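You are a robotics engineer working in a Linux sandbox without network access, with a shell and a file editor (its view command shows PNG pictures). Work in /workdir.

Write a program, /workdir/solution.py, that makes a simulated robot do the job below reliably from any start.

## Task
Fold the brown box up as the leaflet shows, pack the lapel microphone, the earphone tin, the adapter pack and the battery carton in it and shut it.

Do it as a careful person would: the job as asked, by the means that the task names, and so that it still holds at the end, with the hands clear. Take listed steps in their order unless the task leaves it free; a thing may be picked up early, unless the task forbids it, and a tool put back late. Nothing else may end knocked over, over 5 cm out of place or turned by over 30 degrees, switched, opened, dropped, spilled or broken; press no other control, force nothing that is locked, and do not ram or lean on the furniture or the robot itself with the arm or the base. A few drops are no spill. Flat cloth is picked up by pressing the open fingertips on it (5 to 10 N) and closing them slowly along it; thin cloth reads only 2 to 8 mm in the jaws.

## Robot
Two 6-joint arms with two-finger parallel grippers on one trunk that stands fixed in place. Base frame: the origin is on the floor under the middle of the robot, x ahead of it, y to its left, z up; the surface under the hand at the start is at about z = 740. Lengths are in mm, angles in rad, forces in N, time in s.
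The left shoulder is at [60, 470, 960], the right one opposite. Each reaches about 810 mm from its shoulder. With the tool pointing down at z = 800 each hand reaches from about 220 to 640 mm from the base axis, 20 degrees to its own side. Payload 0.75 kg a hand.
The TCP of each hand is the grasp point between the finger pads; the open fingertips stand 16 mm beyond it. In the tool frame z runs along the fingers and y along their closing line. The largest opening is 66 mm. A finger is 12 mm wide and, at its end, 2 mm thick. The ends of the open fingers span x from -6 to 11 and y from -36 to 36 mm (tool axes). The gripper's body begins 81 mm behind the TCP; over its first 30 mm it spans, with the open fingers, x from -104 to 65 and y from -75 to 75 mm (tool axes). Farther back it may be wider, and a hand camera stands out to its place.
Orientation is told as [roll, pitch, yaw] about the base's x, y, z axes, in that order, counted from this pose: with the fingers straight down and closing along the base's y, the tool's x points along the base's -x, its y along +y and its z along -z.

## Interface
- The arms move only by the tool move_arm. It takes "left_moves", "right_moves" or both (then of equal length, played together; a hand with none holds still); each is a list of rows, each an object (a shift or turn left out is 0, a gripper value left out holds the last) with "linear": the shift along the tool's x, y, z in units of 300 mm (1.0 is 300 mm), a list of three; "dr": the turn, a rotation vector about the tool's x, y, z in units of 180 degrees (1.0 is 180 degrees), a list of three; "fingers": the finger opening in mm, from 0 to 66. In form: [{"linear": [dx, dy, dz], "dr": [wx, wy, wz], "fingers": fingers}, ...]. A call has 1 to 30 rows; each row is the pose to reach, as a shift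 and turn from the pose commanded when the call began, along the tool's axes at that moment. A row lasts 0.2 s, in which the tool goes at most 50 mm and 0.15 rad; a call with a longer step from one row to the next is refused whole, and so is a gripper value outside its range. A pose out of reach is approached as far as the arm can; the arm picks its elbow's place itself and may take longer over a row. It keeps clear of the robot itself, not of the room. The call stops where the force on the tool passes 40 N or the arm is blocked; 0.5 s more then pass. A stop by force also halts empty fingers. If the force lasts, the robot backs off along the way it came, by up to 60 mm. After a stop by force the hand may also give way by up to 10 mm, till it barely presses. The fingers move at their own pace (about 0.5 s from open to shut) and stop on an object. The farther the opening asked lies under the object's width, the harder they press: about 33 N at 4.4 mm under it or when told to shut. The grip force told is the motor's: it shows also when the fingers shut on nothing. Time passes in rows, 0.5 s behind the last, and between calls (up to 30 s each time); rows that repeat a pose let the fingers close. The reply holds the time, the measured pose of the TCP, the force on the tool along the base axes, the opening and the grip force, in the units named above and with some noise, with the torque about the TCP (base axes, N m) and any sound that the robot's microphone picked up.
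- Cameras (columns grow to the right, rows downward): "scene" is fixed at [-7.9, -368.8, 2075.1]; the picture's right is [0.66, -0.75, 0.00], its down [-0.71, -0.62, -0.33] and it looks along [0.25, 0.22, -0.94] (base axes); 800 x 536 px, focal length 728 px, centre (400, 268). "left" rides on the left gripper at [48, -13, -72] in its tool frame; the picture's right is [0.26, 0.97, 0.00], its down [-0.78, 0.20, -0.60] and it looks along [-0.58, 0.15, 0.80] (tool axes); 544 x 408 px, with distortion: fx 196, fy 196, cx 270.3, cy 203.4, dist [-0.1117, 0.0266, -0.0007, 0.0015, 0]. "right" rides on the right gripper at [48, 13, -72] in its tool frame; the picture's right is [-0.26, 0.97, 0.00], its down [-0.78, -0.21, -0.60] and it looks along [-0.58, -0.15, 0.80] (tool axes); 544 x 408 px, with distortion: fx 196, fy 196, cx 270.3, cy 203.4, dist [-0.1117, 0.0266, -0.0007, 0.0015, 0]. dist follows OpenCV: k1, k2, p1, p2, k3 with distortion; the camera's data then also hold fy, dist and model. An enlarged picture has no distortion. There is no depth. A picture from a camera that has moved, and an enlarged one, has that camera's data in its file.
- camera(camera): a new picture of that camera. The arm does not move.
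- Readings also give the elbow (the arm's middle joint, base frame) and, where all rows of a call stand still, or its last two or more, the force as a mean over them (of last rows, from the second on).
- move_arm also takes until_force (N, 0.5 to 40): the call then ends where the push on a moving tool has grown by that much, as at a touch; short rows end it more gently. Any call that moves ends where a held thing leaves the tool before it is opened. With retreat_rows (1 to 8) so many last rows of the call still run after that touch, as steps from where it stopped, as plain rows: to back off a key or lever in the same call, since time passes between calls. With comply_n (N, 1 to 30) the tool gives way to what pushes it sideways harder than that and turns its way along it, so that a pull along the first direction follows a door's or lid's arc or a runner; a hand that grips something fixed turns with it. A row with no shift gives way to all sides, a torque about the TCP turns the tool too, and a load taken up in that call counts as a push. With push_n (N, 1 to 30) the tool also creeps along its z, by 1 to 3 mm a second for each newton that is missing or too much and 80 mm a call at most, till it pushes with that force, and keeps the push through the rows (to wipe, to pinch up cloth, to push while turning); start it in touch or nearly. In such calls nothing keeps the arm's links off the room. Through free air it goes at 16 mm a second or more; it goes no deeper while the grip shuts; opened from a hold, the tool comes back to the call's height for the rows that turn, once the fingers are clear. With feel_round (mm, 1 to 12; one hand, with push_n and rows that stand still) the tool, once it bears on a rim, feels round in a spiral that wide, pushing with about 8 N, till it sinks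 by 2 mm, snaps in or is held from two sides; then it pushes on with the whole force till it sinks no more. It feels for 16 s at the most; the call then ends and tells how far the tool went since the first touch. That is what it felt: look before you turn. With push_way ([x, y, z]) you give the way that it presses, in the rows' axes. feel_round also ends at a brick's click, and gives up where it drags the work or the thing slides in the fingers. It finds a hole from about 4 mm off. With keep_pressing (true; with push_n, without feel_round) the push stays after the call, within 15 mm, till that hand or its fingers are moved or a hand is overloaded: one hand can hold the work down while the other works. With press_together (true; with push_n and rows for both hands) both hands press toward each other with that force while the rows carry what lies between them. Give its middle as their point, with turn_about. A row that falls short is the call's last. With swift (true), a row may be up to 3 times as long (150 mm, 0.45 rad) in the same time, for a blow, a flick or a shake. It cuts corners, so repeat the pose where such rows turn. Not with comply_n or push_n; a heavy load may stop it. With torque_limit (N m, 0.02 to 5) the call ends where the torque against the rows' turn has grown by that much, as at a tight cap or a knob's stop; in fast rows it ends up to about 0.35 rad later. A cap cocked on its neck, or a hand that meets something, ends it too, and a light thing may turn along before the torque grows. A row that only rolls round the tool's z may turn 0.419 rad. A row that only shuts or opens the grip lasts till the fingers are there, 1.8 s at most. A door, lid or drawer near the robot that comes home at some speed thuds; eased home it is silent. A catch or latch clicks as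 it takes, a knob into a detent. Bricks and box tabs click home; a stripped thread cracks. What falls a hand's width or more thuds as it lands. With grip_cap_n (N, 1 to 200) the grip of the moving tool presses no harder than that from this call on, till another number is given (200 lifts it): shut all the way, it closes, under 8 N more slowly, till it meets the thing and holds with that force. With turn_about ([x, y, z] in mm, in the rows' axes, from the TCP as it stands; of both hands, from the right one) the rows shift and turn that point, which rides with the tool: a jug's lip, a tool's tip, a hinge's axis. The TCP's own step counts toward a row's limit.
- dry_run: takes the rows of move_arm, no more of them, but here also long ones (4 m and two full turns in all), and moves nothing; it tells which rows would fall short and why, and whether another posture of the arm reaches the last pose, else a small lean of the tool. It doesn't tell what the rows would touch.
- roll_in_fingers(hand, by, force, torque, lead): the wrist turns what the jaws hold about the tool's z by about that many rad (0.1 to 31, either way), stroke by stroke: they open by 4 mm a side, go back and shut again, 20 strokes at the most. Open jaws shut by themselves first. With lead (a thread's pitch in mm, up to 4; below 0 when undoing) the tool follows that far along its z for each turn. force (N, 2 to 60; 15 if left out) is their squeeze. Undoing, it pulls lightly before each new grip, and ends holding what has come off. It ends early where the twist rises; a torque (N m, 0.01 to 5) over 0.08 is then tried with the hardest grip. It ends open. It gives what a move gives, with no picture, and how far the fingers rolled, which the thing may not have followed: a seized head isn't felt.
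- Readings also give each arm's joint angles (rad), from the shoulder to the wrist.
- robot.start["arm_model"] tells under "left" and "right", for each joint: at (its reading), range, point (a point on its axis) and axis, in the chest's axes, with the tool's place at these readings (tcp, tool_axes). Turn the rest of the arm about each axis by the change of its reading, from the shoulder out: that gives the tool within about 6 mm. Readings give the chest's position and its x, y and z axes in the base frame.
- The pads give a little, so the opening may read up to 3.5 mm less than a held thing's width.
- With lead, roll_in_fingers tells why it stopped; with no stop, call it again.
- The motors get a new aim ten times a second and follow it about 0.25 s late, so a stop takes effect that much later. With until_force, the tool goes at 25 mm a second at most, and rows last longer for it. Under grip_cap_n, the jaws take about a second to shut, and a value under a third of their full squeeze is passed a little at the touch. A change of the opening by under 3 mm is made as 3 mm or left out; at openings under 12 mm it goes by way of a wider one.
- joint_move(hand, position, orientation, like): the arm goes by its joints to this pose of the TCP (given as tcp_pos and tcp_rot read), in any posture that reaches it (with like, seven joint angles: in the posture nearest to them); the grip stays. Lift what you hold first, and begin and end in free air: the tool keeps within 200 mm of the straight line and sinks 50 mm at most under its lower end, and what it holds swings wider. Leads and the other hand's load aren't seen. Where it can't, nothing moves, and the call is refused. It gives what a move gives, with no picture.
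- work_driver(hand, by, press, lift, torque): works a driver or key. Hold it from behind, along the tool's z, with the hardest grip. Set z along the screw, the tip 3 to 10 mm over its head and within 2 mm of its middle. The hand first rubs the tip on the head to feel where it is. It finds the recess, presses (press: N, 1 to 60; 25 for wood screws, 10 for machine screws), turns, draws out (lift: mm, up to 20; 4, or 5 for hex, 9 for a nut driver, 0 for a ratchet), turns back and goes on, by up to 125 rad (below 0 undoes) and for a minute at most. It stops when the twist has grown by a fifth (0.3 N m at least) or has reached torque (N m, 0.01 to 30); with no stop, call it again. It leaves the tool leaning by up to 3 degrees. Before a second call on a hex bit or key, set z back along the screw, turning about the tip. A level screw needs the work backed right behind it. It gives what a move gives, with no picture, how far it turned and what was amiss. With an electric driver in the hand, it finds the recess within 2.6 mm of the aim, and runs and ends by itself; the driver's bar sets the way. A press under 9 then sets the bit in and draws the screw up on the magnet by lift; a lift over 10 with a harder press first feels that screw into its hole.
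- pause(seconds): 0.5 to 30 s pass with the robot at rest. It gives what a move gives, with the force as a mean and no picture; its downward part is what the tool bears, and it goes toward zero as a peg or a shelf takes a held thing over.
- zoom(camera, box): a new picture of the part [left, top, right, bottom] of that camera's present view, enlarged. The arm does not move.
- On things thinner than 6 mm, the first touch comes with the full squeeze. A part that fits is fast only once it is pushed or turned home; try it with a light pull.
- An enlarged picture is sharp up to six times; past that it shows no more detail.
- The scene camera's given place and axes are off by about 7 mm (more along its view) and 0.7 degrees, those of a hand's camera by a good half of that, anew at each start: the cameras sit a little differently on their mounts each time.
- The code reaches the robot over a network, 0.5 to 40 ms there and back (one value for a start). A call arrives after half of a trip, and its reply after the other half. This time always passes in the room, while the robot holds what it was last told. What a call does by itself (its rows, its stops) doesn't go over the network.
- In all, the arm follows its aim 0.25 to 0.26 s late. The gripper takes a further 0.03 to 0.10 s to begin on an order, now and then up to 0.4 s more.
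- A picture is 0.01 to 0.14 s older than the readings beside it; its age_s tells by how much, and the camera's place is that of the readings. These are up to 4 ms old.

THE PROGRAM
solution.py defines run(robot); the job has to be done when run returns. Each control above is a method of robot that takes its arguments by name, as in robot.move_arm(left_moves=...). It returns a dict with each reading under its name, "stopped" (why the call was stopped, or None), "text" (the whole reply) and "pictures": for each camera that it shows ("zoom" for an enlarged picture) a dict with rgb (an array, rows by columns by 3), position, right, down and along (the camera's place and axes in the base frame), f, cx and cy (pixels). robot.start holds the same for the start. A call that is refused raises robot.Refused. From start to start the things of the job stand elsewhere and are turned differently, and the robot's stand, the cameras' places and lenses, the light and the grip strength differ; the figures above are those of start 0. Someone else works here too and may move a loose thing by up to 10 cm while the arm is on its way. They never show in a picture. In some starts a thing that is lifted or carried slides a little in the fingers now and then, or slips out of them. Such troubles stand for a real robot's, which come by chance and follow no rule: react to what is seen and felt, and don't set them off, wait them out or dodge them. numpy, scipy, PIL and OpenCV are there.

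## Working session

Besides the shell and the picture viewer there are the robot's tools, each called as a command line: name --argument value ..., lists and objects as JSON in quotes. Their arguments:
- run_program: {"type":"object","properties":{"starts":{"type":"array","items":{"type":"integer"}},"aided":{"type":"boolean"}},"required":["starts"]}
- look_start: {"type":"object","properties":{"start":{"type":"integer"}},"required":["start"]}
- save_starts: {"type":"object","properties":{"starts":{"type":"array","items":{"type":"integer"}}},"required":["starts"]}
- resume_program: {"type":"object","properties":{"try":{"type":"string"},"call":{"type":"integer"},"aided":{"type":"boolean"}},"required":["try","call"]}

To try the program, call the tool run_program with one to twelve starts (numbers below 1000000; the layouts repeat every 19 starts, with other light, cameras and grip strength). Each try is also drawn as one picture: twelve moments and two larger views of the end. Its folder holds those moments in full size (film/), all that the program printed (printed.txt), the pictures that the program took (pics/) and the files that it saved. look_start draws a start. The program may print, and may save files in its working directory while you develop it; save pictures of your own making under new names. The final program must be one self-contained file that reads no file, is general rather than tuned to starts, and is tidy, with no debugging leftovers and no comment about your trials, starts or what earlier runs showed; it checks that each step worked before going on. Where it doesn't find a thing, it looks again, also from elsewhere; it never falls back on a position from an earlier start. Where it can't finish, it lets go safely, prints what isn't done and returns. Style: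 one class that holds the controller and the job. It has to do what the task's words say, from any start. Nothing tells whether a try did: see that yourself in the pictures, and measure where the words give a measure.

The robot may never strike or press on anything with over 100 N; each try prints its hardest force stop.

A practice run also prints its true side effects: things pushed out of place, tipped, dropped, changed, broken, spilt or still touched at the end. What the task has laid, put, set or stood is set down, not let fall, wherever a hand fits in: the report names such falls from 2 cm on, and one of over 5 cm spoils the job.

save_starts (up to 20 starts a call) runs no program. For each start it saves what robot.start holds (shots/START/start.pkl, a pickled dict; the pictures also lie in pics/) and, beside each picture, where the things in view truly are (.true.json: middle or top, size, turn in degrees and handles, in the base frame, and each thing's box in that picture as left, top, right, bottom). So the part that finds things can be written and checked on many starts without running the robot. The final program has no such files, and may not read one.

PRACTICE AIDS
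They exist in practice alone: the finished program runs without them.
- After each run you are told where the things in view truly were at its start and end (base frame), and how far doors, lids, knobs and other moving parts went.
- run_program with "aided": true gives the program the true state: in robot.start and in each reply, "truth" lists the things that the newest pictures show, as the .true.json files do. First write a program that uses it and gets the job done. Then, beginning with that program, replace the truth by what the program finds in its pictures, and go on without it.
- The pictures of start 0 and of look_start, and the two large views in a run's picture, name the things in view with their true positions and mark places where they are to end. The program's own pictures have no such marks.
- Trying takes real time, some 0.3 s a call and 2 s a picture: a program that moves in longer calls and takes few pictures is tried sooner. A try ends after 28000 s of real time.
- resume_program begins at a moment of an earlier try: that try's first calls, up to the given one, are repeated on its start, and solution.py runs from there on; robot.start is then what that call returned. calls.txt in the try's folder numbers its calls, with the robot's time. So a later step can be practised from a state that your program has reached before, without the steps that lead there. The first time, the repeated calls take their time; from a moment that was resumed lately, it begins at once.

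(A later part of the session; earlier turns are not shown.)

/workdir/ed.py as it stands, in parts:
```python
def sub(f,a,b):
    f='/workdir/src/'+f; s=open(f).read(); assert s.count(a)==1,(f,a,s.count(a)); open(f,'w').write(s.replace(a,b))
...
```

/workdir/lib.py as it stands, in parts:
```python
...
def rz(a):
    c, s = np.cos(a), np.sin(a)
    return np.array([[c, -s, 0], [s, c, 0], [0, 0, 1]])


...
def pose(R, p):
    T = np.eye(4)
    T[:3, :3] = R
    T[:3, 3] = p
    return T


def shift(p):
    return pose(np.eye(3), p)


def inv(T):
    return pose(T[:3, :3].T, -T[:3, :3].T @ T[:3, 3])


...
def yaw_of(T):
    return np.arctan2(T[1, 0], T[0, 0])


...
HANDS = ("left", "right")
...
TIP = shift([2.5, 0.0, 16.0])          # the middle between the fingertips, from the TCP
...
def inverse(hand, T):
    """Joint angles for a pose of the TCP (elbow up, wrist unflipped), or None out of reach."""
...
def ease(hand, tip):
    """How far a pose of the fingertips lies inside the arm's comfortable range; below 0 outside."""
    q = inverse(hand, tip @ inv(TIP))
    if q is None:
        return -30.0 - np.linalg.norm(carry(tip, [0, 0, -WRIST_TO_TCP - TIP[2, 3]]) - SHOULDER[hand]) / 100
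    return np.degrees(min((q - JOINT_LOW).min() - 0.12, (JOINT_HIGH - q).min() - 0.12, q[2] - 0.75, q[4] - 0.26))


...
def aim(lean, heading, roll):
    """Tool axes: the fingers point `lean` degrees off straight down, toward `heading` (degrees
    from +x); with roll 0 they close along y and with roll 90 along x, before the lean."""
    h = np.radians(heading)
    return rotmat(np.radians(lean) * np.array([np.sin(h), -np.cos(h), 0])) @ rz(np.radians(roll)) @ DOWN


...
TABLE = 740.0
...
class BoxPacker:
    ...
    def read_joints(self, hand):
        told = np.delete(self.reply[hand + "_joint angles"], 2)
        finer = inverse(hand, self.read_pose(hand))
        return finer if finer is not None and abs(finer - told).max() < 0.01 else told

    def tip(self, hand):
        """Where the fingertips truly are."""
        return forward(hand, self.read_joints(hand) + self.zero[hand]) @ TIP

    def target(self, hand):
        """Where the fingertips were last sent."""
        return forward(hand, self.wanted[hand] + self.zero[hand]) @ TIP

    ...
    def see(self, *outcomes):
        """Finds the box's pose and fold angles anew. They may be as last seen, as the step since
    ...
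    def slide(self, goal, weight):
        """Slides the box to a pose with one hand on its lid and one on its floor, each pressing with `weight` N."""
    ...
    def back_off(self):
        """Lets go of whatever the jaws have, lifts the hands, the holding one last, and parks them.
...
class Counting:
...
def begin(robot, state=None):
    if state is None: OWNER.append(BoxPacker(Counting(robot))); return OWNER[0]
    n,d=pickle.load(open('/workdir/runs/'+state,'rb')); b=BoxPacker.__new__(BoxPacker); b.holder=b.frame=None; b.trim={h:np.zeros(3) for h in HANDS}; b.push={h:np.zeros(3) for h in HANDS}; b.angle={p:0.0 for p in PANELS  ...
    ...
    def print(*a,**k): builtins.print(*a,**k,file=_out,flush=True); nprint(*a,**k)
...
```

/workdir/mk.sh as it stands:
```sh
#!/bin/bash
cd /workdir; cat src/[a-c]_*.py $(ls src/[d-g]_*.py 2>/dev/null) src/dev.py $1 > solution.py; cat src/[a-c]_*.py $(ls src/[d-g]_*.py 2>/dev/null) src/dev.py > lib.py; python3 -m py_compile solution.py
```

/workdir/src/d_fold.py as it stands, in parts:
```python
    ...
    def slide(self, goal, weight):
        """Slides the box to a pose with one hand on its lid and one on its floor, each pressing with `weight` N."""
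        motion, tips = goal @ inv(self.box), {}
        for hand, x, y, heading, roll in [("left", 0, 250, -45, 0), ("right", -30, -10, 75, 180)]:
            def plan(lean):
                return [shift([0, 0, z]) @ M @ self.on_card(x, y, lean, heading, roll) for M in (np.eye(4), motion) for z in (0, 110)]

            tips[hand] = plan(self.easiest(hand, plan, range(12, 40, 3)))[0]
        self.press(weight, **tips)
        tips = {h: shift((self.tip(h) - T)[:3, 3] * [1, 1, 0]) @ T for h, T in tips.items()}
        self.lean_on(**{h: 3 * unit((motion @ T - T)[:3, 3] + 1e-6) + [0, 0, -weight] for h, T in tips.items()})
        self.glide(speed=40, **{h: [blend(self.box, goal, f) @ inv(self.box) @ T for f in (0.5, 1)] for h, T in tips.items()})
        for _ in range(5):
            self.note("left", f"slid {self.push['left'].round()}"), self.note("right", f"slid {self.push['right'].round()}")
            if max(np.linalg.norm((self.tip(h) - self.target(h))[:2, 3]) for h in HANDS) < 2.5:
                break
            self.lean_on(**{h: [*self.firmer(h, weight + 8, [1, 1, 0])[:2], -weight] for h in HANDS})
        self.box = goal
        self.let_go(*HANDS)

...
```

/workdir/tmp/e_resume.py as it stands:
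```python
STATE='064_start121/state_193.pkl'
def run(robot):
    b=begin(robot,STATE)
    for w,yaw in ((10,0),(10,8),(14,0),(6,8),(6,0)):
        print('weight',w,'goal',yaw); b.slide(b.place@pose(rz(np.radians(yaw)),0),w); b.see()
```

```bash
cd /workdir && awk '/STEP slide 15[0-9]|STEP slide 14/,/STEP fold_side/' runs/066_start133/notes.txt | cut -c1-230 | head -70; echo ......; grep -n -B12 -A6 "STOP 197" runs/066_start124/notes.txt | cut -c1-230
```

```text
STEP slide 151
  easiest left 12 6.4
  easiest right 24 1.1
  check 158 5 0.0
STOP 160 stopped in row 3 (left hand): the force on the tool passed its limit at 40 N (the readings are from after the stop); the commanded pose is now the measured one ('left', [17, 24, 124, 18, 22, -38], [4.8, -1.2, -0.4], [6.0,
  upset: stopped in row 3 (left hand): the force on the tool passed its limit at 40 N (the readings are from after the stop); the commanded pose is now the measured one
SEE 170 slide [433. 100.] 4.7 {'near side': 11.8, 'far side': 10.6} |  TRUE {'far side': 20}
STEP slide 170
  easiest left 12 6.9
  easiest right 27 2.1
STOP 179 stopped in row 4 (left hand): the force on the tool passed its limit at 40 N (the readings are from after the stop); the commanded pose is now the measured one ('left', [16, 25, 122, 16, 24, -37], [3.4, -0.5, 1.6], [6.0, 
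  upset: stopped in row 4 (left hand): the force on the tool passed its limit at 40 N (the readings are from after the stop); the commanded pose is now the measured one
SEE 189 slide [432.  98.] 3.8 {'near side': 12.4, 'far side': 11.0} |  TRUE {'far side': 20}
STEP slide 189
  easiest left 12 7.5
  easiest right 24 0.7
STOP 198 stopped in row 4 (left hand): the force on the tool passed its limit at 40 N (the readings are from after the stop); the commanded pose is now the measured one ('left', [16, 26, 119, 16, 26, -42], [4.6, -1.5, 2.6], [13.0,
  upset: stopped in row 4 (left hand): the force on the tool passed its limit at 40 N (the readings are from after the stop); the commanded pose is now the measured one
SEE 208 slide [433.  94.] 1.5 {'near side': 12.8, 'far side': 12.2} |  TRUE {'far side': 20}
STEP fold_side_near 208
......
87-  [176] l f9 [-4. -4. -5.] [-88, -10, 43] [-24, -14, 28] e [ 3 -7  9] w66 g0 {'far side': 140.3, 'far back ear': -9.9, 'far front ear': -9.9} box [-1  4] 1.9
88-  [177] l insist [-6. -1. -9.] [-90, -10, 40] [-26, -14, 25] e [ 1 -7  7] w66 g0 {'far side': 144.9, 'far back ear': -21.9, 'far front ear': -21.9} box [-1  4] 1.9
89-  [178] l insist [ -7.   1. -11.] [-92, -9, 38] [-28, -14, 24] e [ 0 -6  5] w66 g0 {'far side': 148.5, 'far back ear': -32.9, 'far front ear': -32.9} box [-1  4] 1.9
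90-  [179] l insist [ -7.   3. -13.] [-94, -7, 35] [-30, -14, 21] e [-3 -5  1] w66 g0 {'far side': 155.1, 'far back ear': -56.5, 'far front ear': -56.7} box [-1  4] 2.0
91-  [180] l insist [ -8.   5. -12.] [-94, -7, 34] [-30, -13, 20] e [-3 -5  1] w66 g0 {'far side': 156.0, 'far front ear': -62.3} box [-2  4] 2.1
92-  [181] l insist [ -7.   7. -12.] [-94, -7, 34] [-30, -14, 20] e [-4 -5  1] w66 g0 {} box [-2  4] 2.3
93-  [182] l held [-94, -6, 34] [-30, -14, 20] e [-4 -4  1] w66 g0 {'far front ear': -64.0} box [-2  4] 2.5
94-  [183] l back [-42, -4, 53] [21, -7, 35] e [ 0  2 -1] w66 g0 {'far side': 93.3, 'far back ear': -31.3, 'far front ear': -35.6} box [-2  4] 2.5
95-SEE 189 fold_side_far [438.  98.] 6.4 {'near side': 92.4, 'near front ear': -39.2, 'near back ear': -36.7, 'far side': 92.8, 'far front ear': -37.3, 'far back ear': -33.7} |  
96-STEP slide 189
97-  easiest left 12 6.4
98-  easiest right 27 1.6
99:STOP 197 stopped in row 4 (left hand): the force on the tool passed its limit at 40 N (the readings are from after the stop); the commanded pose is now the measured one ('left', [17, 26, 119, 15, 25, -44], [4.6, -1.1, -0.7], [1
100-  upset: stopped in row 4 (left hand): the force on the tool passed its limit at 40 N (the readings are from after the stop); the commanded pose is now the measured one
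101-SEE 207 slide [439.  92.] 3.6 {'near side': 92.4, 'near front ear': -38.6, 'near back ear': -37.1, 'far side': 92.8, 'far front ear': -36.7, 'far back ear': -31.6} | misfit 0.02 
102-STEP slide 207
103-  easiest left 12 8.6
104-  easiest right 24 1.0
105-  [216] l slid [  3.  -0. -10.] [3, 246, 5] e [-6 -1  1] w0 g22 {} box [-1 -2] -1.6
```

```bash
cd /workdir && grep -n -B14 -A8 "STOP 553" runs/066_start128/notes.txt | cut -c1-250; echo ......; grep -n -B8 -A16 "STOP 347" runs/066_start124/notes.txt | cut -c1-250; sed -n 545,556p runs/066_start128/calls.txt | cut -c1-200; cat rs.sh; cat e20.py
```

```text
258-  [499] l rolled [-18.5, 7.4, 22.0] [-2, -1, 1] [35, -1, 19] e [ 9  0 -3] w41 g11 {'near wing': 31.4} box [ 0 -1] 0.2
259-  [501] l open [-1, 1, 1] [39, 2, 21] e [ 7  2 -2] w44 g0 {'near wing': 11.8} box [ 0 -2] -0.9
260-SEE 508 prise_rim_near_wing_14 [431. -51.] -0.9 {'front wall': 89.5, 'wall top': 80.0, 'inner wall': 99.0, 'near side': 90.0, 'near front ear': 89.5, 'near back ear': 84.0, 'near wing': 14.0, 'far side': 90.0, 'far front ear': 89.5, 'far back ear
261-STEP prise_rim_far_wing_14 508
262-  easiest right (32, np.int64(85)) 13.4
263-  easiest left (1, 0, 0) 4.0
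264-  [525] l shut [7.5, -2.0, 25.9] [-15, 1, -1] [40, 1, -4] e [-5  0 -2] w55 g13 {} box [ 0 -1] -0.2
265-  [526] l rolled [5.7, -2.2, 11.8] [-11, 1, 0] [13, 1, 11] e [-11   2  -7] w26 g0 {'far wing': 7.8} box [1 0] 0.9
266-  [528] l open [-9, 1, 3] [21, 1, 17] e [-6  2 -3] w33 g0 {} box [1 0] 0.9
267-SEE 535 prise_rim_far_wing_14 [432. -51.] -0.1 {'front wall': 89.5, 'wall top': 80.0, 'inner wall': 99.0, 'near side': 90.0, 'near front ear': 89.5, 'near back ear': 84.2, 'near wing': 10.0, 'far side': 90.0, 'far front ear': 89.5, 'far back ear'
268-STEP prise_rim_far_wing_16 535
269-  easiest right (32, np.int64(85)) 14.1
270-  easiest left (1, 0, 0) 4.8
271-  [552] l shut [9.8, -1.5, 20.0] [0, 1, -1] [38, 1, -2] e [ 1  0 -1] w38 g15 {'far wing': 10.4} box [ 0 -1] 0.1
272:STOP 553 stopped in row 3 (right hand): the force on the tool passed its limit at 40 N (the readings are from after the stop); the commanded pose is now the measured one ('left', [29, 56, 56, 3, 68, -61], [-12.0, 6.2, 3.0], [109.0, 243.0, 4.0]) (
273-  upset: stopped in row 3 (right hand): the force on the tool passed its limit at 40 N (the readings are from after the stop); the commanded pose is now the measured one
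274-SEE 562 prise_rim_far_wing_16 [432. -52.] 1.8 {'front wall': 89.5, 'wall top': 80.0, 'inner wall': 99.0, 'near side': 90.0, 'near front ear': 89.5, 'near back ear': 83.8, 'near wing': 10.4, 'far side': 90.0, 'far front ear': 89.5, 'far back ear':
275-STEP prise_rim_far_wing_18 562
276-  easiest right (32, np.int64(85)) 15.4
277-  easiest left (1, 0, 0) 7.0
278-  [579] l shut [-5.6, 6.4, 23.4] [1, -1, -1] [39, -1, -2] e [ 1 -1 -2] w38 g16 {} box [ 0 -1] 0.1
279-  [580] l rolled [14.0, -6.5, 8.3] [0, -1, 1] [34, -2, 17] e [-2  3 -4] w38 g16 {'far wing': 38.7} box [1 0] 2.7
280-  [582] l open [-2, -2, 1] [35, -4, 20] e [-4  3 -2] w42 g0 {'far wing': 19.3} box [1 0] 3.0
......
160-  [321] l squeezed 27.3 [71, 60, 20] [99, 60, 19] e [1 2 0] w28 g0 {'far back ear': 142.9} box [0 0] 0.2
161-  [322] l held [71, 58, 19] [99, 58, 19] e [1 1 0] w28 g0 {'far back ear': 144.5} box [1 0] 0.1
162-  [323] l back [63, 111, 19] [112, 111, 19] e [1 0 0] w49 g0 {'far side': 89.4, 'far back ear': 85.8} box [1 0] 0.2
163-SEE 329 turn_ear_in_far_back [443.  85.] -0.7 {'near side': 88.4, 'near front ear': 86.3, 'near back ear': 84.9, 'far side': 89.0, 'far front ear': 85.2, 'far back ear': 85.2} | misfit 0.02 
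164-STEP prise_front_14 329
165-  easiest left (35, np.int64(-82)) 15.3
166-  easiest right (-1, 0, 30) 3.5
167-  [346] r shut [0.1, -2.3, 27.1] [-1, -3, 1] [53, -4, -2] e [ 2 -2  0] w54 g16 {} box [ 2 -2] 0.1
168:STOP 347 stopped in row 4 (right hand): the force on the tool passed its limit at 40 N (the readings are from after the stop); the commanded pose is now the measured one ('left', [32, 38, 103, 61, 30, -108], [-1.5, 2.4, 3.7], [-9.0, 44.0, 7.0]) (
169-  upset: stopped in row 4 (right hand): the force on the tool passed its limit at 40 N (the readings are from after the stop); the commanded pose is now the measured one
170-SEE 356 prise_front_14 [447.  84.] -0.7 {'near side': 88.0, 'near front ear': 86.3, 'near back ear': 84.5, 'far side': 89.4, 'far front ear': 85.2, 'far back ear': 84.8} |  
171-STEP prise_front_16 356
172-  easiest left (35, np.int64(-82)) 15.6
173-  easiest right (-1, 0, 30) 3.3
174-  [373] r shut [-3.9, -5.1, 23.1] [0, -2, 1] [53, -3, -2] e [2 0 0] w53 g15 {'wall top': 1.3, 'inner wall': 1.0} box [ 1 -1] 0.4
175-  [374] r rolled [-12.9, -17.5, 26.2] [0, -1, 4] [46, -2, 25] e [ 6 -4 -2] w51 g17 {'near front ear': 89.3, 'wall top': 12.4, 'inner wall': 18.7} box [ 1 -1] 0.4
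176-  [375] r clinched [0, -1, 4] [46, -3, 26] e [ 6 -4 -2] w51 g19 {'wall top': 11.5, 'inner wall': 20.0} box [ 1 -1] 0.4
177-  [377] r open [-5, 3, 5] [46, 3, 31] e [4 1 1] w57 g0 {'near front ear': 93.9, 'wall top': 1.4, 'inner wall': 9.0} box [ 2 -1] 0.5
178-SEE 384 prise_front_16 [448.  83.] -0.3 {'inner wall': 12.4, 'near side': 88.6, 'near front ear': 86.3, 'near back ear': 83.8, 'far side': 89.0, 'far front ear': 85.2, 'far back ear': 84.6} | misfit 0.02 
179-STEP fold_front_raise_front_wall 384
180-  easiest left (35, np.int64(-82)) 15.4
181-  easiest right (-1, -40, 0) 19.1
182-  [394] r table [62, -3, 42] [112, -3, 0] e [-1 -2 -4] w65 g0 {'near front ear': 86.1} box [1 0] 0.0
183-  [398] r beside [60, 1, 47] [110, 0, 4] e [-2  1  2] w66 g0 {} box [ 1 -1] 0.1
184-  [399] r f0 [-1. -1. -0.] [55, -2, 43] [105, -3, 0] e [ 0 -1 -1] w66 g0 {} box [ 1 -1] 0.1
545 972.7 s move_arm
546 973.5 s move_arm
547 974.2 s move_arm
548 975.0 s move_arm
549 975.7 s move_arm
550 976.9 s move_arm
551 982.8 s move_arm
552 983.9 s move_arm
553 984.9 s move_arm
554 986.1 s move_arm
555 989.0 s move_arm
556 993.2 s move_arm
#!/bin/bash
# rs.sh eN.py RUN CALL : build for a resume
cd /workdir; d=$(basename $(ls -d runs/$2* | head -1)); (echo "STATE='$d/state_$3.pkl'"; cat $1) > tmp/e_resume.py; ./mk.sh tmp/e_resume.py; echo $d
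def run(robot):
    b=begin(robot,STATE)
    for w,yaw in ((10,0),(10,8),(14,0),(6,8),(6,0)):
        print('weight',w,'goal',yaw); b.slide(b.place@pose(rz(np.radians(yaw)),0),w); b.see()
```

```bash
cd /workdir && cat > e21.py <<'E'
def run(robot):
    b=begin(robot,STATE)
    play=b.play
    def slow(rows,options):
        if any(b.push[h][2]<-1 for h in HANDS):
            for row in rows:
                play([row],options)
                print(b.robot.n,*[(h[0],b.reply[h+'_wrist_force'],b.push[h].round().tolist(),(b.tip(h)-b.target(h))[:3,3].round(1).tolist(),np.degrees(b.read_joints(h)-b.wanted[h]).round(1).tolist(),b.way[h].round().tolist()) for h in HANDS])
        else: play(rows,options)
    b.play=slow
    try: b.slide(b.place@pose(rz(-0.25*yaw_of(b.box)),0),7)
    except Upset as e: print(e)
E
./rs.sh e21.py 066_start133 151
```

```text
066_start133
```

resume_program --try "066_start133" --call 151 --aided true

```text
start 133: the program ran to its end; ended at 310 s after 35 calls; force stops 0; side effects: none; picture: runs/067_start133/film.png
truly, at the start (base frame, mm): brown box middle [398.0, -14.0, 741.0], turned 16.0 degrees; lapel microphone middle [486.0, -363.0, 754.0], turned -101.0 degrees; brown box inside top [397.0, -13.0, 743.0], turned 16.0 degrees; earphone tin middle [407.0, -343.0, 754.0], turned -104.0 degrees; adapter pack middle [335.0, -324.0, 754.0], turned -107.0 degrees; battery carton middle [270.0, -308.0, 753.0], turned -100.0 degrees; brown box left side middle [281.0, -47.0, 741.0], turned to 0.0 degrees (shut 90.0, open 0.0); brown box back wall middle [366.0, 98.0, 741.0], turned to -0.0 degrees (shut 90.0, open 0.0); brown box left back ear middle [250.0, 64.0, 741.0], turned to 0.0 degrees (shut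 90.0, open 0.0); brown box front wall middle [429.0, -126.0, 741.0], turned to -0.0 degrees (shut 90.0, open 0.0); brown box left front ear middle [313.0, -160.0, 741.0], turned to -0.0 degrees (shut 90.0, open 0.0); brown box right side middle [514.0, 19.0, 741.0], turned to 0.0 degrees (shut 90.0, open 0.0); brown box wall top middle [437.0, -153.0, 741.0], turned to -0.0 degrees (shut 90.0, open 0.0); goods tray middle [381.0, -336.0, 745.0], turned -104.0 degrees; brown box right back ear middle [483.0, 130.0, 741.0], turned to 0.0 degrees (shut 90.0, open 0.0); brown box inner wall middle [444.0, -179.0, 741.0], turned to 0.0 degrees (shut 90.0, open 0.0)
truly, at the end (base frame, mm): brown box middle [432.0, 92.0, 742.0], turned 2.0 degrees; lapel microphone middle [486.0, -363.0, 754.0], turned -101.0 degrees; brown box inside top [432.0, 94.0, 743.0], turned 2.0 degrees; earphone tin middle [407.0, -343.0, 754.0], turned -104.0 degrees; adapter pack middle [335.0, -324.0, 754.0], turned -107.0 degrees; battery carton middle [270.0, -308.0, 753.0], turned -100.0 degrees; brown box lid flap middle [418.0, 426.0, 742.0], turned to 0.1 degrees (shut 90.0, open 0.0); brown box left lid wing middle [311.0, 318.0, 742.0], turned to 0.3 degrees (shut 90.0, open 0.0); goods tray middle [381.0, -336.0, 745.0], turned -104.0 degrees; brown box lid middle [422.0, 320.0, 741.0], turned to 0.0 degrees (shut 90.0, open 0.0); brown box right lid wing middle [533.0, 328.0, 742.0], turned to 0.2 degrees (shut 90.0, open 0.0); brown box left back ear middle [307.0, 203.0, 747.0], turned to 0.1 degrees (shut 90.0, open 0.0); brown box back wall middle [427.0, 209.0, 742.0], turned to -0.0 degrees (shut 90.0, open 0.0)
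truly, parts that move: brown box left side turns from 90 (shut) to 0 (open) degrees: 0 at the start, 0 to 32.6 on the way, 12.6 at the end; brown box back wall turns from 90 (shut) to 0 (open) degrees: -0 at the start, -0 to 0.1 on the way, -0 at the end; brown box left back ear turns from 90 (shut) to 0 (open) degrees: 0 at the start, 0 to 0.1 on the way, 0.1 at the end; brown box front wall turns from 90 (shut) to 0 (open) degrees: -0 at the start, -0.1 to 0.1 on the way, 0 at the end; brown box left front ear turns from 90 (shut) to 0 (open) degrees: -0 at the start, -0 to -0 on the way, -0 at the end; brown box right side turns from 90 (shut) to 0 (open) degrees: 0 at the start, 0 to 42.2 on the way, 20.5 at the end; brown box wall top turns from 90 (shut) to 0 (open) degrees: -0 at the start, -0 to 0.4 on the way, 0.4 at the end; brown box right back ear turns from 90 (shut) to 0 (open) degrees: 0 at the start, 0 to 0.2 on the way, 0.2 at the end
```

```bash
cd /workdir && cat runs/067_start133/out.txt | cut -c1-330
```

```text
  easiest left 12 6.4
  easiest right 24 1.1
157 ('l', [0.4, -0.6, 4.9], [0.0, 0.0, -7.0], [-2.6, -4.5, -1.3], [0.3, 0.1, 0.5, 2.7, -0.6, -2.6], [1.0, 1.0, 1.0, 1.0, -1.0, -1.0]) ('r', [-4.4, -3.7, 8.3], [0.0, 0.0, -7.0], [1.0, 3.2, -0.3], [0.1, 0.7, -1.3, -0.3, 0.3, 0.0], [1.0, 1.0, -0.0, 1.0, -1.0, -1.0])
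158 ('l', [1.3, -0.1, 7.1], [0.0, 0.0, -7.0], [-2.7, -4.4, -1.5], [0.3, 0.1, 0.5, 2.8, -0.6, -2.9], [1.0, 1.0, 1.0, 1.0, -1.0, -1.0]) ('r', [3.9, 5.1, 12.1], [0.0, 0.0, -7.0], [1.1, 3.1, -0.5], [0.1, 0.6, -1.1, -0.1, 0.1, -0.1], [1.0, 1.0, -0.0, 1.0, -1.0, -1.0])
159 ('l', [0.6, 0.3, 8.8], [0.0, 0.0, -7.0], [-2.6, -4.3, -1.7], [0.4, 0.1, 0.4, 2.1, -0.7, -2.1], [1.0, 1.0, 1.0, 1.0, -1.0, -1.0]) ('r', [-2.3, -2.6, 15.0], [0.0, 0.0, -7.0], [1.2, 3.2, -0.6], [0.1, 0.7, -1.2, -0.1, 0.1, -0.1], [1.0, 1.0, -0.0, 1.0, -1.0, -1.0])
  check 160 6 0.0
161 ('l', [-1.3, 1.7, 6.7], [3.0, -1.0, -7.0], [-2.8, -4.3, -1.5], [0.3, 0.1, 0.4, 2.6, -0.5, -2.7], [1.0, 1.0, 1.0, 1.0, -1.0, -1.0]) ('r', [-5.5, -5.5, 14.4], [-0.0, -3.0, -7.0], [1.1, 3.2, -0.5], [0.1, 0.7, -1.3, -0.3, 0.3, 0.1], [1.0, 1.0, -0.0, 1.0, -1.0, -1.0])
162 ('l', [0.3, -0.7, 9.3], [3.0, -1.0, -7.0], [-2.7, -4.4, -1.5], [0.3, 0.1, 0.4, 2.6, -0.5, -2.7], [1.0, 1.0, 1.0, 1.0, -1.0, -1.0]) ('r', [-1.4, 0.1, 13.4], [-0.0, -3.0, -7.0], [1.1, 3.1, -0.5], [0.1, 0.7, -1.3, -0.3, 0.2, -0.0], [1.0, 1.0, -0.0, 1.0, -1.0, -1.0])
163 ('l', [-2.1, 0.8, 7.1], [3.0, -1.0, -7.0], [-2.7, -4.3, -1.6], [0.3, 0.2, 0.4, 2.6, -0.5, -2.7], [1.0, 1.0, 1.0, 1.0, -1.0, -1.0]) ('r', [4.6, 8.0, 14.2], [-0.0, -3.0, -7.0], [1.1, 3.1, -0.5], [0.2, 0.7, -1.2, -0.4, 0.2, 0.0], [1.0, 1.0, -0.0, 1.0, -1.0, -1.0])
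164 ('l', [-8.1, 3.3, 7.1], [3.0, -1.0, -7.0], [-21.3, 4.1, -1.1], [0.5, -2.3, 5.3, 1.4, -3.4, 3.3], [-1.0, 1.0, -1.0, 1.0, 1.0, -1.0]) ('r', [6.8, 12.8, 9.2], [-0.0, -3.0, -7.0], [1.3, 2.7, -0.6], [-0.5, 1.6, -3.1, 1.9, 2.4, -6.2], [1.0, -1.0, 1.0, -1.0, -1.0, 1.0])
165 ('l', [-9.4, 3.7, 7.5], [3.0, -1.0, -7.0], [-15.3, 1.5, -1.4], [0.5, -1.5, 3.7, 0.9, -2.4, 3.1], [-1.0, 1.0, -1.0, 1.0, 1.0, -1.0]) ('r', [8.0, 12.6, 6.8], [-0.0, -3.0, -7.0], [2.1, 2.1, -0.3], [-0.4, 1.4, -2.8, 0.9, 2.1, -4.2], [1.0, -1.0, 1.0, -1.0, -1.0, 1.0])
166 ('l', [-9.1, 2.0, 8.0], [3.0, -1.0, -7.0], [-9.5, -1.0, -1.5], [0.3, -0.7, 2.2, 1.7, -1.4, 0.1], [-1.0, 1.0, -1.0, 1.0, 1.0, -1.0]) ('r', [7.8, 13.8, 5.0], [-0.0, -3.0, -7.0], [2.9, -0.1, -0.4], [-0.3, 0.6, -1.2, 0.2, 0.8, -2.1], [1.0, -1.0, 1.0, -1.0, -1.0, 1.0])
167 ('l', [-9.4, 3.5, 7.2], [3.0, -1.0, -7.0], [-2.5, -3.6, -1.2], [0.3, 0.2, 0.0, 1.1, 0.1, -0.7], [-1.0, 1.0, -1.0, 1.0, 1.0, -1.0]) ('r', [5.2, 7.8, 4.1], [-0.0, -3.0, -7.0], [4.1, -2.2, -0.6], [-0.2, 0.4, -0.8, -0.9, 0.7, 0.3], [1.0, -1.0, 1.0, -1.0, -1.0, 1.0])
168 ('l', [-6.0, 0.8, 6.8], [4.0, 1.0, -7.0], [-2.0, -3.7, -1.4], [0.1, 0.3, -0.0, 2.0, 0.2, -1.9], [-1.0, 1.0, -1.0, 1.0, 1.0, -1.0]) ('r', [4.0, 8.3, 3.8], [-1.0, -3.0, -7.0], [4.1, -2.3, -0.6], [-0.2, 0.4, -0.8, -0.9, 0.7, 0.3], [1.0, -1.0, 1.0, -1.0, -1.0, 1.0])
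169 ('l', [-7.6, 0.4, 6.8], [4.0, 1.0, -7.0], [-1.3, -3.8, -1.1], [0.1, 0.2, -0.0, 1.9, 0.0, -1.9], [-1.0, 1.0, -1.0, 1.0, 1.0, -1.0]) ('r', [10.9, 16.1, 4.1], [-1.0, -3.0, -7.0], [4.1, -2.5, -0.5], [-0.2, 0.3, -0.7, -0.9, 0.7, 0.3], [1.0, -1.0, 1.0, -1.0, -1.0, 1.0])
170 ('l', [-6.1, 0.4, 2.7], [4.0, 1.0, -7.0], [0.4, -2.2, -1.1], [-0.2, 0.4, -0.3, 1.9, 0.2, -2.0], [-1.0, 1.0, -1.0, 1.0, 1.0, -1.0]) ('r', [8.9, 13.1, 5.1], [-1.0, -3.0, -7.0], [4.0, -2.5, -0.5], [-0.2, 0.2, -0.4, -0.8, 0.4, 0.2], [1.0, -1.0, 1.0, -1.0, -1.0, 1.0])
171 ('l', [-3.3, -1.0, 4.1], [4.0, 2.0, -7.0], [1.2, -0.7, -1.2], [-0.4, 0.4, -0.3, 1.9, 0.1, -2.2], [-1.0, 1.0, -1.0, 1.0, 1.0, -1.0]) ('r', [9.4, 13.9, 4.7], [-2.0, -3.0, -7.0], [4.1, -2.6, -0.5], [-0.2, 0.0, -0.0, -0.9, -0.1, 0.3], [1.0, -1.0, 1.0, -1.0, -1.0, 1.0])
172 ('l', [-3.8, -0.4, 3.2], [4.0, 2.0, -7.0], [1.3, -0.5, -1.2], [-0.4, 0.4, -0.3, 1.7, 0.2, -2.0], [-1.0, 1.0, -1.0, 1.0, 1.0, -1.0]) ('r', [8.6, 12.2, 4.0], [-2.0, -3.0, -7.0], [4.1, -2.6, -0.5], [-0.2, 0.0, -0.0, -0.9, -0.1, 0.3], [1.0, -1.0, 1.0, -1.0, -1.0, 1.0])
173 ('l', [-1.0, -1.3, 4.3], [4.0, 2.0, -7.0], [1.3, -0.5, -1.3], [-0.4, 0.4, -0.3, 1.7, 0.1, -2.0], [-1.0, 1.0, -1.0, 1.0, 1.0, -1.0]) ('r', [4.7, 6.3, 4.3], [-2.0, -3.0, -7.0], [4.1, -2.6, -0.4], [-0.2, 0.0, -0.1, -0.9, 0.0, 0.5], [1.0, -1.0, 1.0, -1.0, -1.0, 1.0])
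174 ('l', [0.1, -1.3, 4.9], [2.0, 2.0, -7.0], [1.3, -0.5, -1.3], [-0.4, 0.4, -0.3, 1.8, 0.1, -2.1], [-1.0, 1.0, -1.0, 1.0, 1.0, -1.0]) ('r', [2.6, 4.1, 3.9], [-2.0, -2.0, -7.0], [3.9, -2.9, -0.4], [-0.2, -0.0, 0.1, -0.8, -0.0, 0.4], [1.0, -1.0, 1.0, -1.0, -1.0, 1.0])
175 ('l', [0.5, -1.3, 7.9], [2.0, 2.0, -7.0], [1.5, -0.5, -1.5], [-0.4, 0.4, -0.2, 1.8, -0.1, -2.0], [-1.0, 1.0, -1.0, 1.0, 1.0, -1.0]) ('r', [1.8, 1.4, 4.4], [-2.0, -2.0, -7.0], [3.7, -3.1, -0.4], [-0.2, -0.0, 0.0, -0.9, 0.1, 0.4], [1.0, -1.0, 1.0, -1.0, -1.0, 1.0])
176 ('l', [0.5, -1.2, 7.5], [2.0, 2.0, -7.0], [1.5, -0.4, -1.6], [-0.4, 0.4, -0.2, 1.9, -0.2, -2.2], [-1.0, 1.0, -1.0, 1.0, 1.0, -1.0]) ('r', [1.8, 1.6, 4.4], [-2.0, -2.0, -7.0], [3.4, -3.2, -0.4], [-0.2, -0.1, 0.1, -0.8, 0.1, 0.4], [1.0, -1.0, 1.0, -1.0, -1.0, 1.0])
177 ('l', [-1.4, -0.9, 6.9], [1.0, 3.0, -7.0], [1.5, -0.4, -1.5], [-0.4, 0.4, -0.2, 1.9, -0.2, -2.0], [-1.0, 1.0, -1.0, 1.0, 1.0, -1.0]) ('r', [7.2, 8.9, 4.2], [-2.0, -0.0, -7.0], [3.4, -3.2, -0.4], [-0.2, -0.1, 0.1, -0.8, 0.1, 0.1], [1.0, -1.0, 1.0, -1.0, -1.0, 1.0])
178 ('l', [2.3, -2.4, 6.6], [1.0, 3.0, -7.0], [1.4, -0.4, -1.5], [-0.4, 0.4, -0.2, 1.9, -0.2, -2.0], [-1.0, 1.0, -1.0, 1.0, 1.0, -1.0]) ('r', [5.1, 4.5, 3.2], [-2.0, -0.0, -7.0], [3.3, -3.2, -0.4], [-0.2, -0.1, 0.1, -0.8, 0.1, 0.1], [1.0, -1.0, 1.0, -1.0, -1.0, 1.0])
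179 ('l', [0.5, -1.7, 10.4], [1.0, 3.0, -7.0], [1.5, -0.4, -1.6], [-0.4, 0.4, -0.1, 2.1, -0.4, -2.2], [-1.0, 1.0, -1.0, 1.0, 1.0, -1.0]) ('r', [-2.1, -5.3, 4.4], [-2.0, -0.0, -7.0], [3.0, -3.2, -0.4], [-0.2, -0.0, -0.1, -1.0, 0.4, 0.4], [1.0, -1.0, 1.0, -1.0, -1.0, 1.0])
180 ('l', [-0.1, -1.3, 6.9], [-1.0, 4.0, -7.0], [1.5, -0.3, -1.6], [-0.4, 0.4, -0.1, 1.7, -0.3, -1.8], [-1.0, 1.0, -1.0, 1.0, 1.0, -1.0]) ('r', [7.9, 7.0, 7.1], [-2.0, 2.0, -7.0], [3.0, -3.2, -0.7], [-0.2, 0.0, -0.1, -0.8, 0.3, 0.2], [1.0, -1.0, 1.0, -1.0, -1.0, 1.0])
181 ('l', [2.9, -1.2, 7.2], [-1.0, 4.0, -7.0], [1.4, -0.3, -1.6], [-0.4, 0.4, -0.1, 1.7, -0.3, -1.8], [-1.0, 1.0, -1.0, 1.0, 1.0, -1.0]) ('r', [4.7, 2.0, 4.5], [-2.0, 2.0, -7.0], [3.0, -3.2, -0.6], [-0.2, 0.0, -0.1, -0.8, 0.3, 0.2], [1.0, -1.0, 1.0, -1.0, -1.0, 1.0])
182 ('l', [4.0, -1.7, 8.2], [-1.0, 4.0, -7.0], [1.4, -0.3, -1.6], [-0.4, 0.4, -0.1, 1.7, -0.3, -1.8], [-1.0, 1.0, -1.0, 1.0, 1.0, -1.0]) ('r', [3.7, 0.2, 4.5], [-2.0, 2.0, -7.0], [3.0, -3.1, -0.5], [-0.2, -0.0, 0.1, -0.8, 0.2, 0.3], [1.0, -1.0, 1.0, -1.0, -1.0, 1.0])
```

```bash
cd /workdir && python3 - <<'E'
from lib import *
for bx,by in ((430,90),(430,-55),(376,34),(486,36),(400,-55),(500,90)):
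    box=shift([bx,by,TABLE]); out=[]
    for lean,heading,roll in ((12,-45,0),(12,135,180),(12,135,0),(15,-110,0),(12,180,180),(12,180,0),(12,-135,0),(12,45,0)):
        R=aim(lean,heading,heading+roll); T=box@pose(R,[0,250,3]); q=inverse('left',T@inv(TIP))
        out.append(((lean,heading,roll),None if q is None else np.degrees(q).round().astype(int).tolist(),round(min(ease('left',T),ease('left',shift([0,0,110])@T)))))
    print(bx,by); [print('   ',*o) for o in out]
E
```

```text
430 90
    (12, -45, 0) [16, 26, 120, 14, 24, -41] 9
    (12, 135, 180) [22, 36, 99, -6, 56, -19] 27
    (12, 135, 0) [22, 35, 101, -6, 55, 161] 7
    (15, -110, 0) [12, 31, 110, 22, 43, -115] 29
    (12, 180, 180) [17, 36, 99, 4, 56, 15] 27
    (12, 180, 0) [17, 36, 100, 4, 56, -165] 3
    (12, -135, 0) [14, 33, 106, 14, 49, -131] 30
    (12, 45, 0) [25, 29, 115, -20, 34, 87] 19
430 -55
    (12, -45, 0) [36, 34, 104, 4, 31, -12] 16
    (12, 135, 180) [37, 47, 77, -2, 68, -7] 16
    (12, 135, 0) [37, 46, 79, -2, 67, 173] -5
    (15, -110, 0) [30, 38, 96, 21, 46, -95] 25
    (12, 180, 180) [33, 45, 80, 7, 65, 30] 18
    (12, 180, 0) [34, 45, 82, 7, 64, -150] 18
    (12, -135, 0) [31, 41, 90, 15, 53, -113] 22
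    (12, 45, 0) [42, 39, 93, -16, 48, 98] 24
376 34
    (12, -45, 0) [29, 23, 126, 10, 19, -26] 5
    (12, 135, 180) [32, 33, 105, -3, 53, -11] 30
    (12, 135, 0) [32, 32, 107, -3, 53, 169] -1
    (15, -110, 0) [22, 27, 118, 26, 37, -109] 22
    (12, 180, 180) [27, 33, 107, 7, 52, 22] 30
    (12, 180, 0) [27, 32, 108, 7, 51, -158] 10
    (12, -135, 0) [24, 29, 114, 17, 43, -124] 28
    (12, 45, 0) [37, 27, 119, -21, 35, 100] 20
486 36
    (12, -45, 0) [21, 35, 102, 9, 33, -31] 18
    (12, 135, 180) [25, 47, 77, -4, 67, -18] 16
    (12, 135, 0) [25, 46, 79, -4, 67, 162] 6
    (15, -110, 0) [17, 40, 91, 19, 51, -106] 23
    (12, 180, 180) [21, 47, 77, 5, 67, 19] 16
    (12, 180, 0) [21, 46, 79, 5, 66, -161] 7
    (12, -135, 0) [19, 42, 86, 13, 58, -124] 21
    (12, 45, 0) [28, 38, 95, -17, 45, 85] 25
400 -55
    (12, -45, 0) [38, 31, 110, 3, 27, -9] 12
    (12, 135, 180) [40, 43, 85, -1, 64, -5] 20
    (12, 135, 0) [39, 42, 87, -1, 63, 175] -7
    (15, -110, 0) [32, 35, 103, 22, 42, -95] 27
    (12, 180, 180) [35, 42, 88, 8, 60, 31] 21
    (12, 180, 0) [36, 41, 89, 8, 60, -149] 19
    (12, -135, 0) [34, 37, 97, 16, 49, -112] 26
    (12, 45, 0) [45, 36, 100, -17, 46, 101] 27
500 90
    (12, -45, 0) [14, 34, 103, 11, 33, -40] 18
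    (12, 135, 180) [19, 46, 80, -6, 66, -23] 17
    (12, 135, 0) [19, 45, 81, -6, 65, 157] 11
    (15, -110, 0) [10, 40, 91, 19, 53, -112] 23
    (12, 180, 180) [15, 46, 79, 3, 67, 13] 17
    (12, 180, 0) [15, 45, 80, 3, 66, -167] 1
    (12, -135, 0) [12, 42, 86, 12, 59, -130] 21
    (12, 45, 0) [21, 37, 98, -17, 42, 78] 27
```

```bash
cd /workdir && cp -r src tmp/src_066 && python3 - <<'E'
from ed import *
sub('d_fold.py','[("left", 0, 250, -45, 0), ("right"','[("left", 0, 250, self.hd, 0), ("right"')
E
cat > e21.py <<'E'
def run(robot):
    b=begin(robot,STATE)
    for hd in (-45,-120):
      b.hd=hd
      for yaw,dy in ((-1.2,0),(7,10),(-1.5,0),(7,10),(-1.5,0),(7,10)):
        print('heading',hd,'goal',yaw)
        try: b.slide(b.place@pose(rz(np.radians(yaw)),[0,dy,0]),7)
        except Upset as e: b.back_off()
        b.see()
E
./rs.sh e21.py 066_start133 151; cat ed.py
```

```text
066_start133
def sub(f,a,b):
    f='/workdir/src/'+f; s=open(f).read(); assert s.count(a)==1,(f,a,s.count(a)); open(f,'w').write(s.replace(a,b))
def between(f,a,b,new):
    f='/workdir/src/'+f; s=open(f).read(); assert s.count(a)==1,(f,a,s.count(a)); i=s.index(a); j=s.index(b,i+1) if b else len(s); open(f,'w').write(s[:i]+new+s[j:])
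```

resume_program --try "066_start133" --call 151 --aided true

```text
start 133: the program ran to its end; ended at 573 s after 206 calls; force stops 0; side effects: none; picture: runs/068_start133/film.png
truly, at the start (base frame, mm): brown box middle [398.0, -14.0, 741.0], turned 16.0 degrees; lapel microphone middle [486.0, -363.0, 754.0], turned -101.0 degrees; brown box inside top [397.0, -13.0, 743.0], turned 16.0 degrees; earphone tin middle [407.0, -343.0, 754.0], turned -104.0 degrees; adapter pack middle [335.0, -324.0, 754.0], turned -107.0 degrees; battery carton middle [270.0, -308.0, 753.0], turned -100.0 degrees; brown box left side middle [281.0, -47.0, 741.0], turned to 0.0 degrees (shut 90.0, open 0.0); brown box back wall middle [366.0, 98.0, 741.0], turned to -0.0 degrees (shut 90.0, open 0.0); brown box left back ear middle [250.0, 64.0, 741.0], turned to 0.0 degrees (shut 90.0, open 0.0); brown box front wall middle [429.0, -126.0, 741.0], turned to -0.0 degrees (shut 90.0, open 0.0); brown box left front ear middle [313.0, -160.0, 741.0], turned to -0.0 degrees (shut 90.0, open 0.0); brown box right side middle [514.0, 19.0, 741.0], turned to 0.0 degrees (shut 90.0, open 0.0); brown box wall top middle [437.0, -153.0, 741.0], turned to -0.0 degrees (shut 90.0, open 0.0); goods tray middle [381.0, -336.0, 745.0], turned -104.0 degrees; brown box right back ear middle [483.0, 130.0, 741.0], turned to 0.0 degrees (shut 90.0, open 0.0); brown box inner wall middle [444.0, -179.0, 741.0], turned to 0.0 degrees (shut 90.0, open 0.0)
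truly, at the end (base frame, mm): brown box middle [430.0, 98.0, 742.0], turned 2.0 degrees; lapel microphone middle [486.0, -363.0, 754.0], turned -101.0 degrees; brown box inside top [430.0, 99.0, 743.0], turned 2.0 degrees; earphone tin middle [407.0, -343.0, 754.0], turned -104.0 degrees; adapter pack middle [335.0, -324.0, 754.0], turned -107.0 degrees; battery carton middle [270.0, -308.0, 753.0], turned -100.0 degrees; brown box lid flap middle [417.0, 431.0, 742.0], turned to 0.2 degrees (shut 90.0, open 0.0); brown box left lid wing middle [310.0, 323.0, 742.0], turned to 0.3 degrees (shut 90.0, open 0.0); goods tray middle [381.0, -336.0, 745.0], turned -104.0 degrees; brown box lid middle [421.0, 325.0, 741.0], turned to 0.0 degrees (shut 90.0, open 0.0); brown box right lid wing middle [532.0, 332.0, 742.0], turned to 0.2 degrees (shut 90.0, open 0.0); brown box left back ear middle [305.0, 208.0, 747.0], turned to 0.0 degrees (shut 90.0, open 0.0); brown box back wall middle [425.0, 214.0, 741.0], turned to -0.0 degrees (shut 90.0, open 0.0)
truly, parts that move: brown box left side turns from 90 (shut) to 0 (open) degrees: 0 at the start, 0 to 12.6 on the way, 12.6 at the end; brown box back wall turns from 90 (shut) to 0 (open) degrees: -0 at the start, -0 to -0 on the way, -0 at the end; brown box left back ear turns from 90 (shut) to 0 (open) degrees: 0 at the start, 0 to 0.1 on the way, 0 at the end; brown box front wall turns from 90 (shut) to 0 (open) degrees: -0 at the start, -0 to 0.1 on the way, 0 at the end; brown box left front ear turns from 90 (shut) to 0 (open) degrees: -0 at the start, -0 to -0 on the way, -0 at the end; brown box right side turns from 90 (shut) to 0 (open) degrees: 0 at the start, 0 to 20.6 on the way, 20.5 at the end; brown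 box wall top turns from 90 (shut) to 0 (open) degrees: -0 at the start, -0 to 0.4 on the way, 0.4 at the end; brown box right back ear turns from 90 (shut) to 0 (open) degrees: 0 at the start, 0 to 0 on the way, 0 at the end
```

```bash
cd /workdir && grep -E "heading|SEE|STOP" runs/068_start133/out.txt | cut -c1-70; grep -E "slid" runs/068_start133/notes.txt | grep -v SEE| cut -c1-130 | head -50
```

```text
heading -45 goal -1.2
SEE 170 slide [436.  94.] 2.6 {'near side': 11.6, 'far side': 10.8} | 
heading -45 goal 7
SEE 188 slide [435. 100.] 4.5 {'near side': 11.2, 'far side': 10.8} | 
heading -45 goal -1.5
SEE 206 slide [432.  92.] 1.9 {'near side': 11.6, 'far side': 9.4} |  
heading -45 goal 7
SEE 222 slide [433. 101.] 4.2 {'near side': 10.4, 'far side': 9.8} |  
heading -45 goal -1.5
SEE 241 slide [433.  92.] 1.6 {'near side': 11.8, 'far side': 14.0} | 
heading -45 goal 7
SEE 258 slide [434. 101.] 3.7 {'near side': 11.6, 'far side': 12.8} | 
heading -120 goal -1.2
SEE 277 slide [434.  91.] 0.7 {'near side': 11.4, 'far side': 11.6} | 
heading -120 goal 7
SEE 293 slide [435. 101.] 3.0 {'near side': 12.4, 'far side': 11.8} | 
heading -120 goal -1.5
SEE 312 slide [433.  94.] 0.4 {'near side': 13.4, 'far side': 12.0} | 
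heading -120 goal 7
SEE 325 slide [433. 100.] 2.3 {'near side': 12.0, 'far side': 12.4} | 
heading -120 goal -1.5
SEE 344 slide [435.  92.] 0.4 {'near side': 10.4, 'far side': 11.6} | 
heading -120 goal 7
SEE 357 slide [435. 100.] 2.6 {'near side': 9.0, 'far side': 11.2} |  
  [160] l slid [ 3. -1. -7.] [8, 234, 3] e [-3 -3 -1] w0 g16 {'near side': 12.6, 'far side': 20.5} box [ 6 -3] -2.3
  [160] r slid [-0. -3. -7.] [-30, -7, 5] e [ 4 -2  0] w0 g15 {} box [ 6 -3] -2.3
  [161] l slid [ 5.  0. -7.] [11, 235, 3] e [ 0 -2 -1] w0 g17 {} box [ 6 -3] -2.5
  [161] r slid [-1. -3. -7.] [-29, -7, 5] e [ 4 -3  0] w0 g16 {} box [ 6 -3] -2.5
  [162] l slid [ 4.  1. -7.] [12, 236, 3] e [ 1 -1 -1] w0 g17 {} box [ 6 -4] -2.4
  [162] r slid [-2. -3. -7.] [-29, -7, 5] e [ 4 -3  0] w0 g15 {} box [ 6 -4] -2.4
  [163] l slid [ 3.  2. -7.] [12, 237, 3] e [ 1 -1 -1] w0 g16 {} box [ 6 -4] -2.5
  [163] r slid [-3. -2. -7.] [-30, -7, 5] e [ 4 -3  0] w0 g15 {} box [ 6 -4] -2.5
  [164] l slid [ 2.  3. -7.] [12, 237, 3] e [ 1 -1 -1] w0 g16 {} box [ 6 -4] -2.5
  [164] r slid [-3. -1. -7.] [-30, -7, 5] e [ 4 -3  0] w0 g15 {} box [ 6 -4] -2.5
  [179] l slid [-3.  1. -7.] [-16, 245, 3] e [-3  0 -1] w0 g17 {} box [-1  6] 1.8
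  [179] r slid [-2.  2. -7.] [-27, -5, 5] e [ 3 -1  0] w0 g15 {} box [-1  6] 1.8
  [180] l slid [-0.  0. -7.] [-17, 245, 3] e [-4  0 -1] w0 g17 {} box [-1  6] 1.9
  [180] r slid [-3.  1. -7.] [-27, -5, 5] e [ 3 -1 -1] w0 g15 {} box [-1  6] 1.9
  [181] l slid [ 3. -1. -7.] [-17, 243, 3] e [-4 -1 -1] w0 g16 {} box [-1  6] 1.9
  [181] r slid [-4.  1. -7.] [-27, -5, 5] e [ 3 -1 -1] w0 g15 {} box [-1  6] 1.9
  [182] l slid [ 6. -1. -7.] [-14, 242, 4] e [ 0 -2  0] w0 g16 {} box [-1  6] 1.8
  [182] r slid [-5. -0. -7.] [-27, -5, 5] e [ 3 -1 -1] w0 g15 {} box [-1  6] 1.8
  [183] l slid [ 6.  1. -7.] [-11, 243, 5] e [ 2 -1  1] w0 g17 {} box [-1  6] 1.8
  [183] r slid [-7. -1. -7.] [-27, -5, 5] e [ 3 -1 -1] w0 g15 {} box [-1  6] 1.8
  [197] l slid [ 3. -1. -7.] [10, 239, 3] e [-3 -2 -1] w0 g16 {} box [-1 -7] -2.3
  [197] r slid [-2. -2. -7.] [-27, -7, 5] e [ 4 -2  0] w0 g15 {} box [-1 -7] -2.3
  [198] l slid [ 5. -1. -7.] [12, 238, 3] e [ 0 -3 -1] w0 g17 {} box [-2 -7] -2.5
  [198] r slid [-3. -3. -7.] [-27, -7, 5] e [ 3 -2  0] w0 g14 {} box [-2 -7] -2.5
  [199] l slid [ 4.  1. -7.] [15, 240, 3] e [ 2 -2 -1] w0 g16 {} box [-2 -8] -2.5
  [199] r slid [-4. -3. -7.] [-28, -6, 5] e [ 2 -2  0] w0 g15 {} box [-2 -8] -2.5
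  [200] l slid [ 2.  2. -7.] [15, 240, 2] e [ 2 -2 -1] w0 g17 {} box [-3 -8] -2.5
  [200] r slid [-4. -2. -7.] [-28, -7, 5] e [ 1 -3  0] w0 g14 {} box [-3 -8] -2.5
  [201] l slid [-0.  3. -7.] [15, 240, 2] e [ 1 -1 -2] w0 g16 {} box [-3 -7] -2.5
  [201] r slid [-2.  1. -7.] [-29, -6, 5] e [ 0 -2  0] w0 g15 {} box [-3 -7] -2.5
  [215] l slid [-3.  1. -7.] [-17, 244, 3] e [-3  1 -1] w0 g17 {} box [1 8] 2.2
  [215] r slid [-1.  3. -7.] [-28, -6, 5] e [ 1  1 -1] w0 g15 {} box [1 8] 2.2
  [216] l slid [ 0. -0. -7.] [-17, 243, 3] e [-4  1 -1] w0 g16 {} box [1 9] 2.3
  [216] r slid [-2.  1. -7.] [-28, -6, 5] e [ 1  1 -1] w0 g15 {} box [1 9] 2.3
  [217] l slid [ 4. -1. -7.] [-17, 241, 3] e [-4 -1 -1] w0 g17 {} box [1 9] 2.2
  [217] r slid [-3. -0. -7.] [-27, -6, 5] e [1 1 0] w0 g15 {} box [1 9] 2.2
  [218] l slid [ 7. -1. -7.] [-13, 240, 4] e [ 0 -2  0] w0 g16 {} box [1 9] 2.2
  [218] r slid [-4. -3. -7.] [-27, -6, 5] e [1 1 0] w0 g15 {} box [1 9] 2.2
  [231] l slid [ 3. -1. -7.] [7, 240, 3] e [-2 -2 -1] w0 g17 {} box [ 1 -9] -2.5
  [231] r slid [-1. -3. -7.] [-28, -6, 5] e [ 4 -2  0] w0 g15 {} box [ 1 -9] -2.5
  [232] l slid [ 4. -1. -7.] [7, 239, 2] e [-1 -2 -1] w0 g16 {} box [ 1 -9] -2.6
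  [232] r slid [-2. -3. -7.] [-28, -7, 5] e [ 4 -2  0] w0 g16 {} box [ 1 -9] -2.6
  [233] l slid [ 5.  0. -7.] [7, 239, 2] e [-1 -2 -1] w0 g16 {} box [ 1 -9] -2.6
  [233] r slid [-3. -2. -7.] [-28, -7, 5] e [ 4 -2  0] w0 g15 {} box [ 1 -9] -2.6
  [234] l slid [ 5.  1. -7.] [11, 240, 3] e [ 3 -1 -1] w0 g16 {} box [ 1 -9] -2.6
  [234] r slid [-3. -2. -7.] [-28, -7, 5] e [ 3 -3  0] w0 g15 {} box [ 1 -9] -2.6
  [235] l slid [ 3.  2. -7.] [12, 241, 3] e [ 2 -1 -1] w0 g17 {} box [ 0 -9] -2.6
  [235] r slid [-3. -1. -7.] [-28, -7, 5] e [ 3 -3  0] w0 g15 {} box [ 0 -9] -2.6
  [250] l slid [-3.  1. -7.] [-18, 245, 3] e [-3  1 -1] w0 g16 {} box [0 8] 2.1
  [250] r slid [-1.  3. -7.] [-29, -5, 5] e [1 0 0] w0 g15 {} box [0 8] 2.1
```

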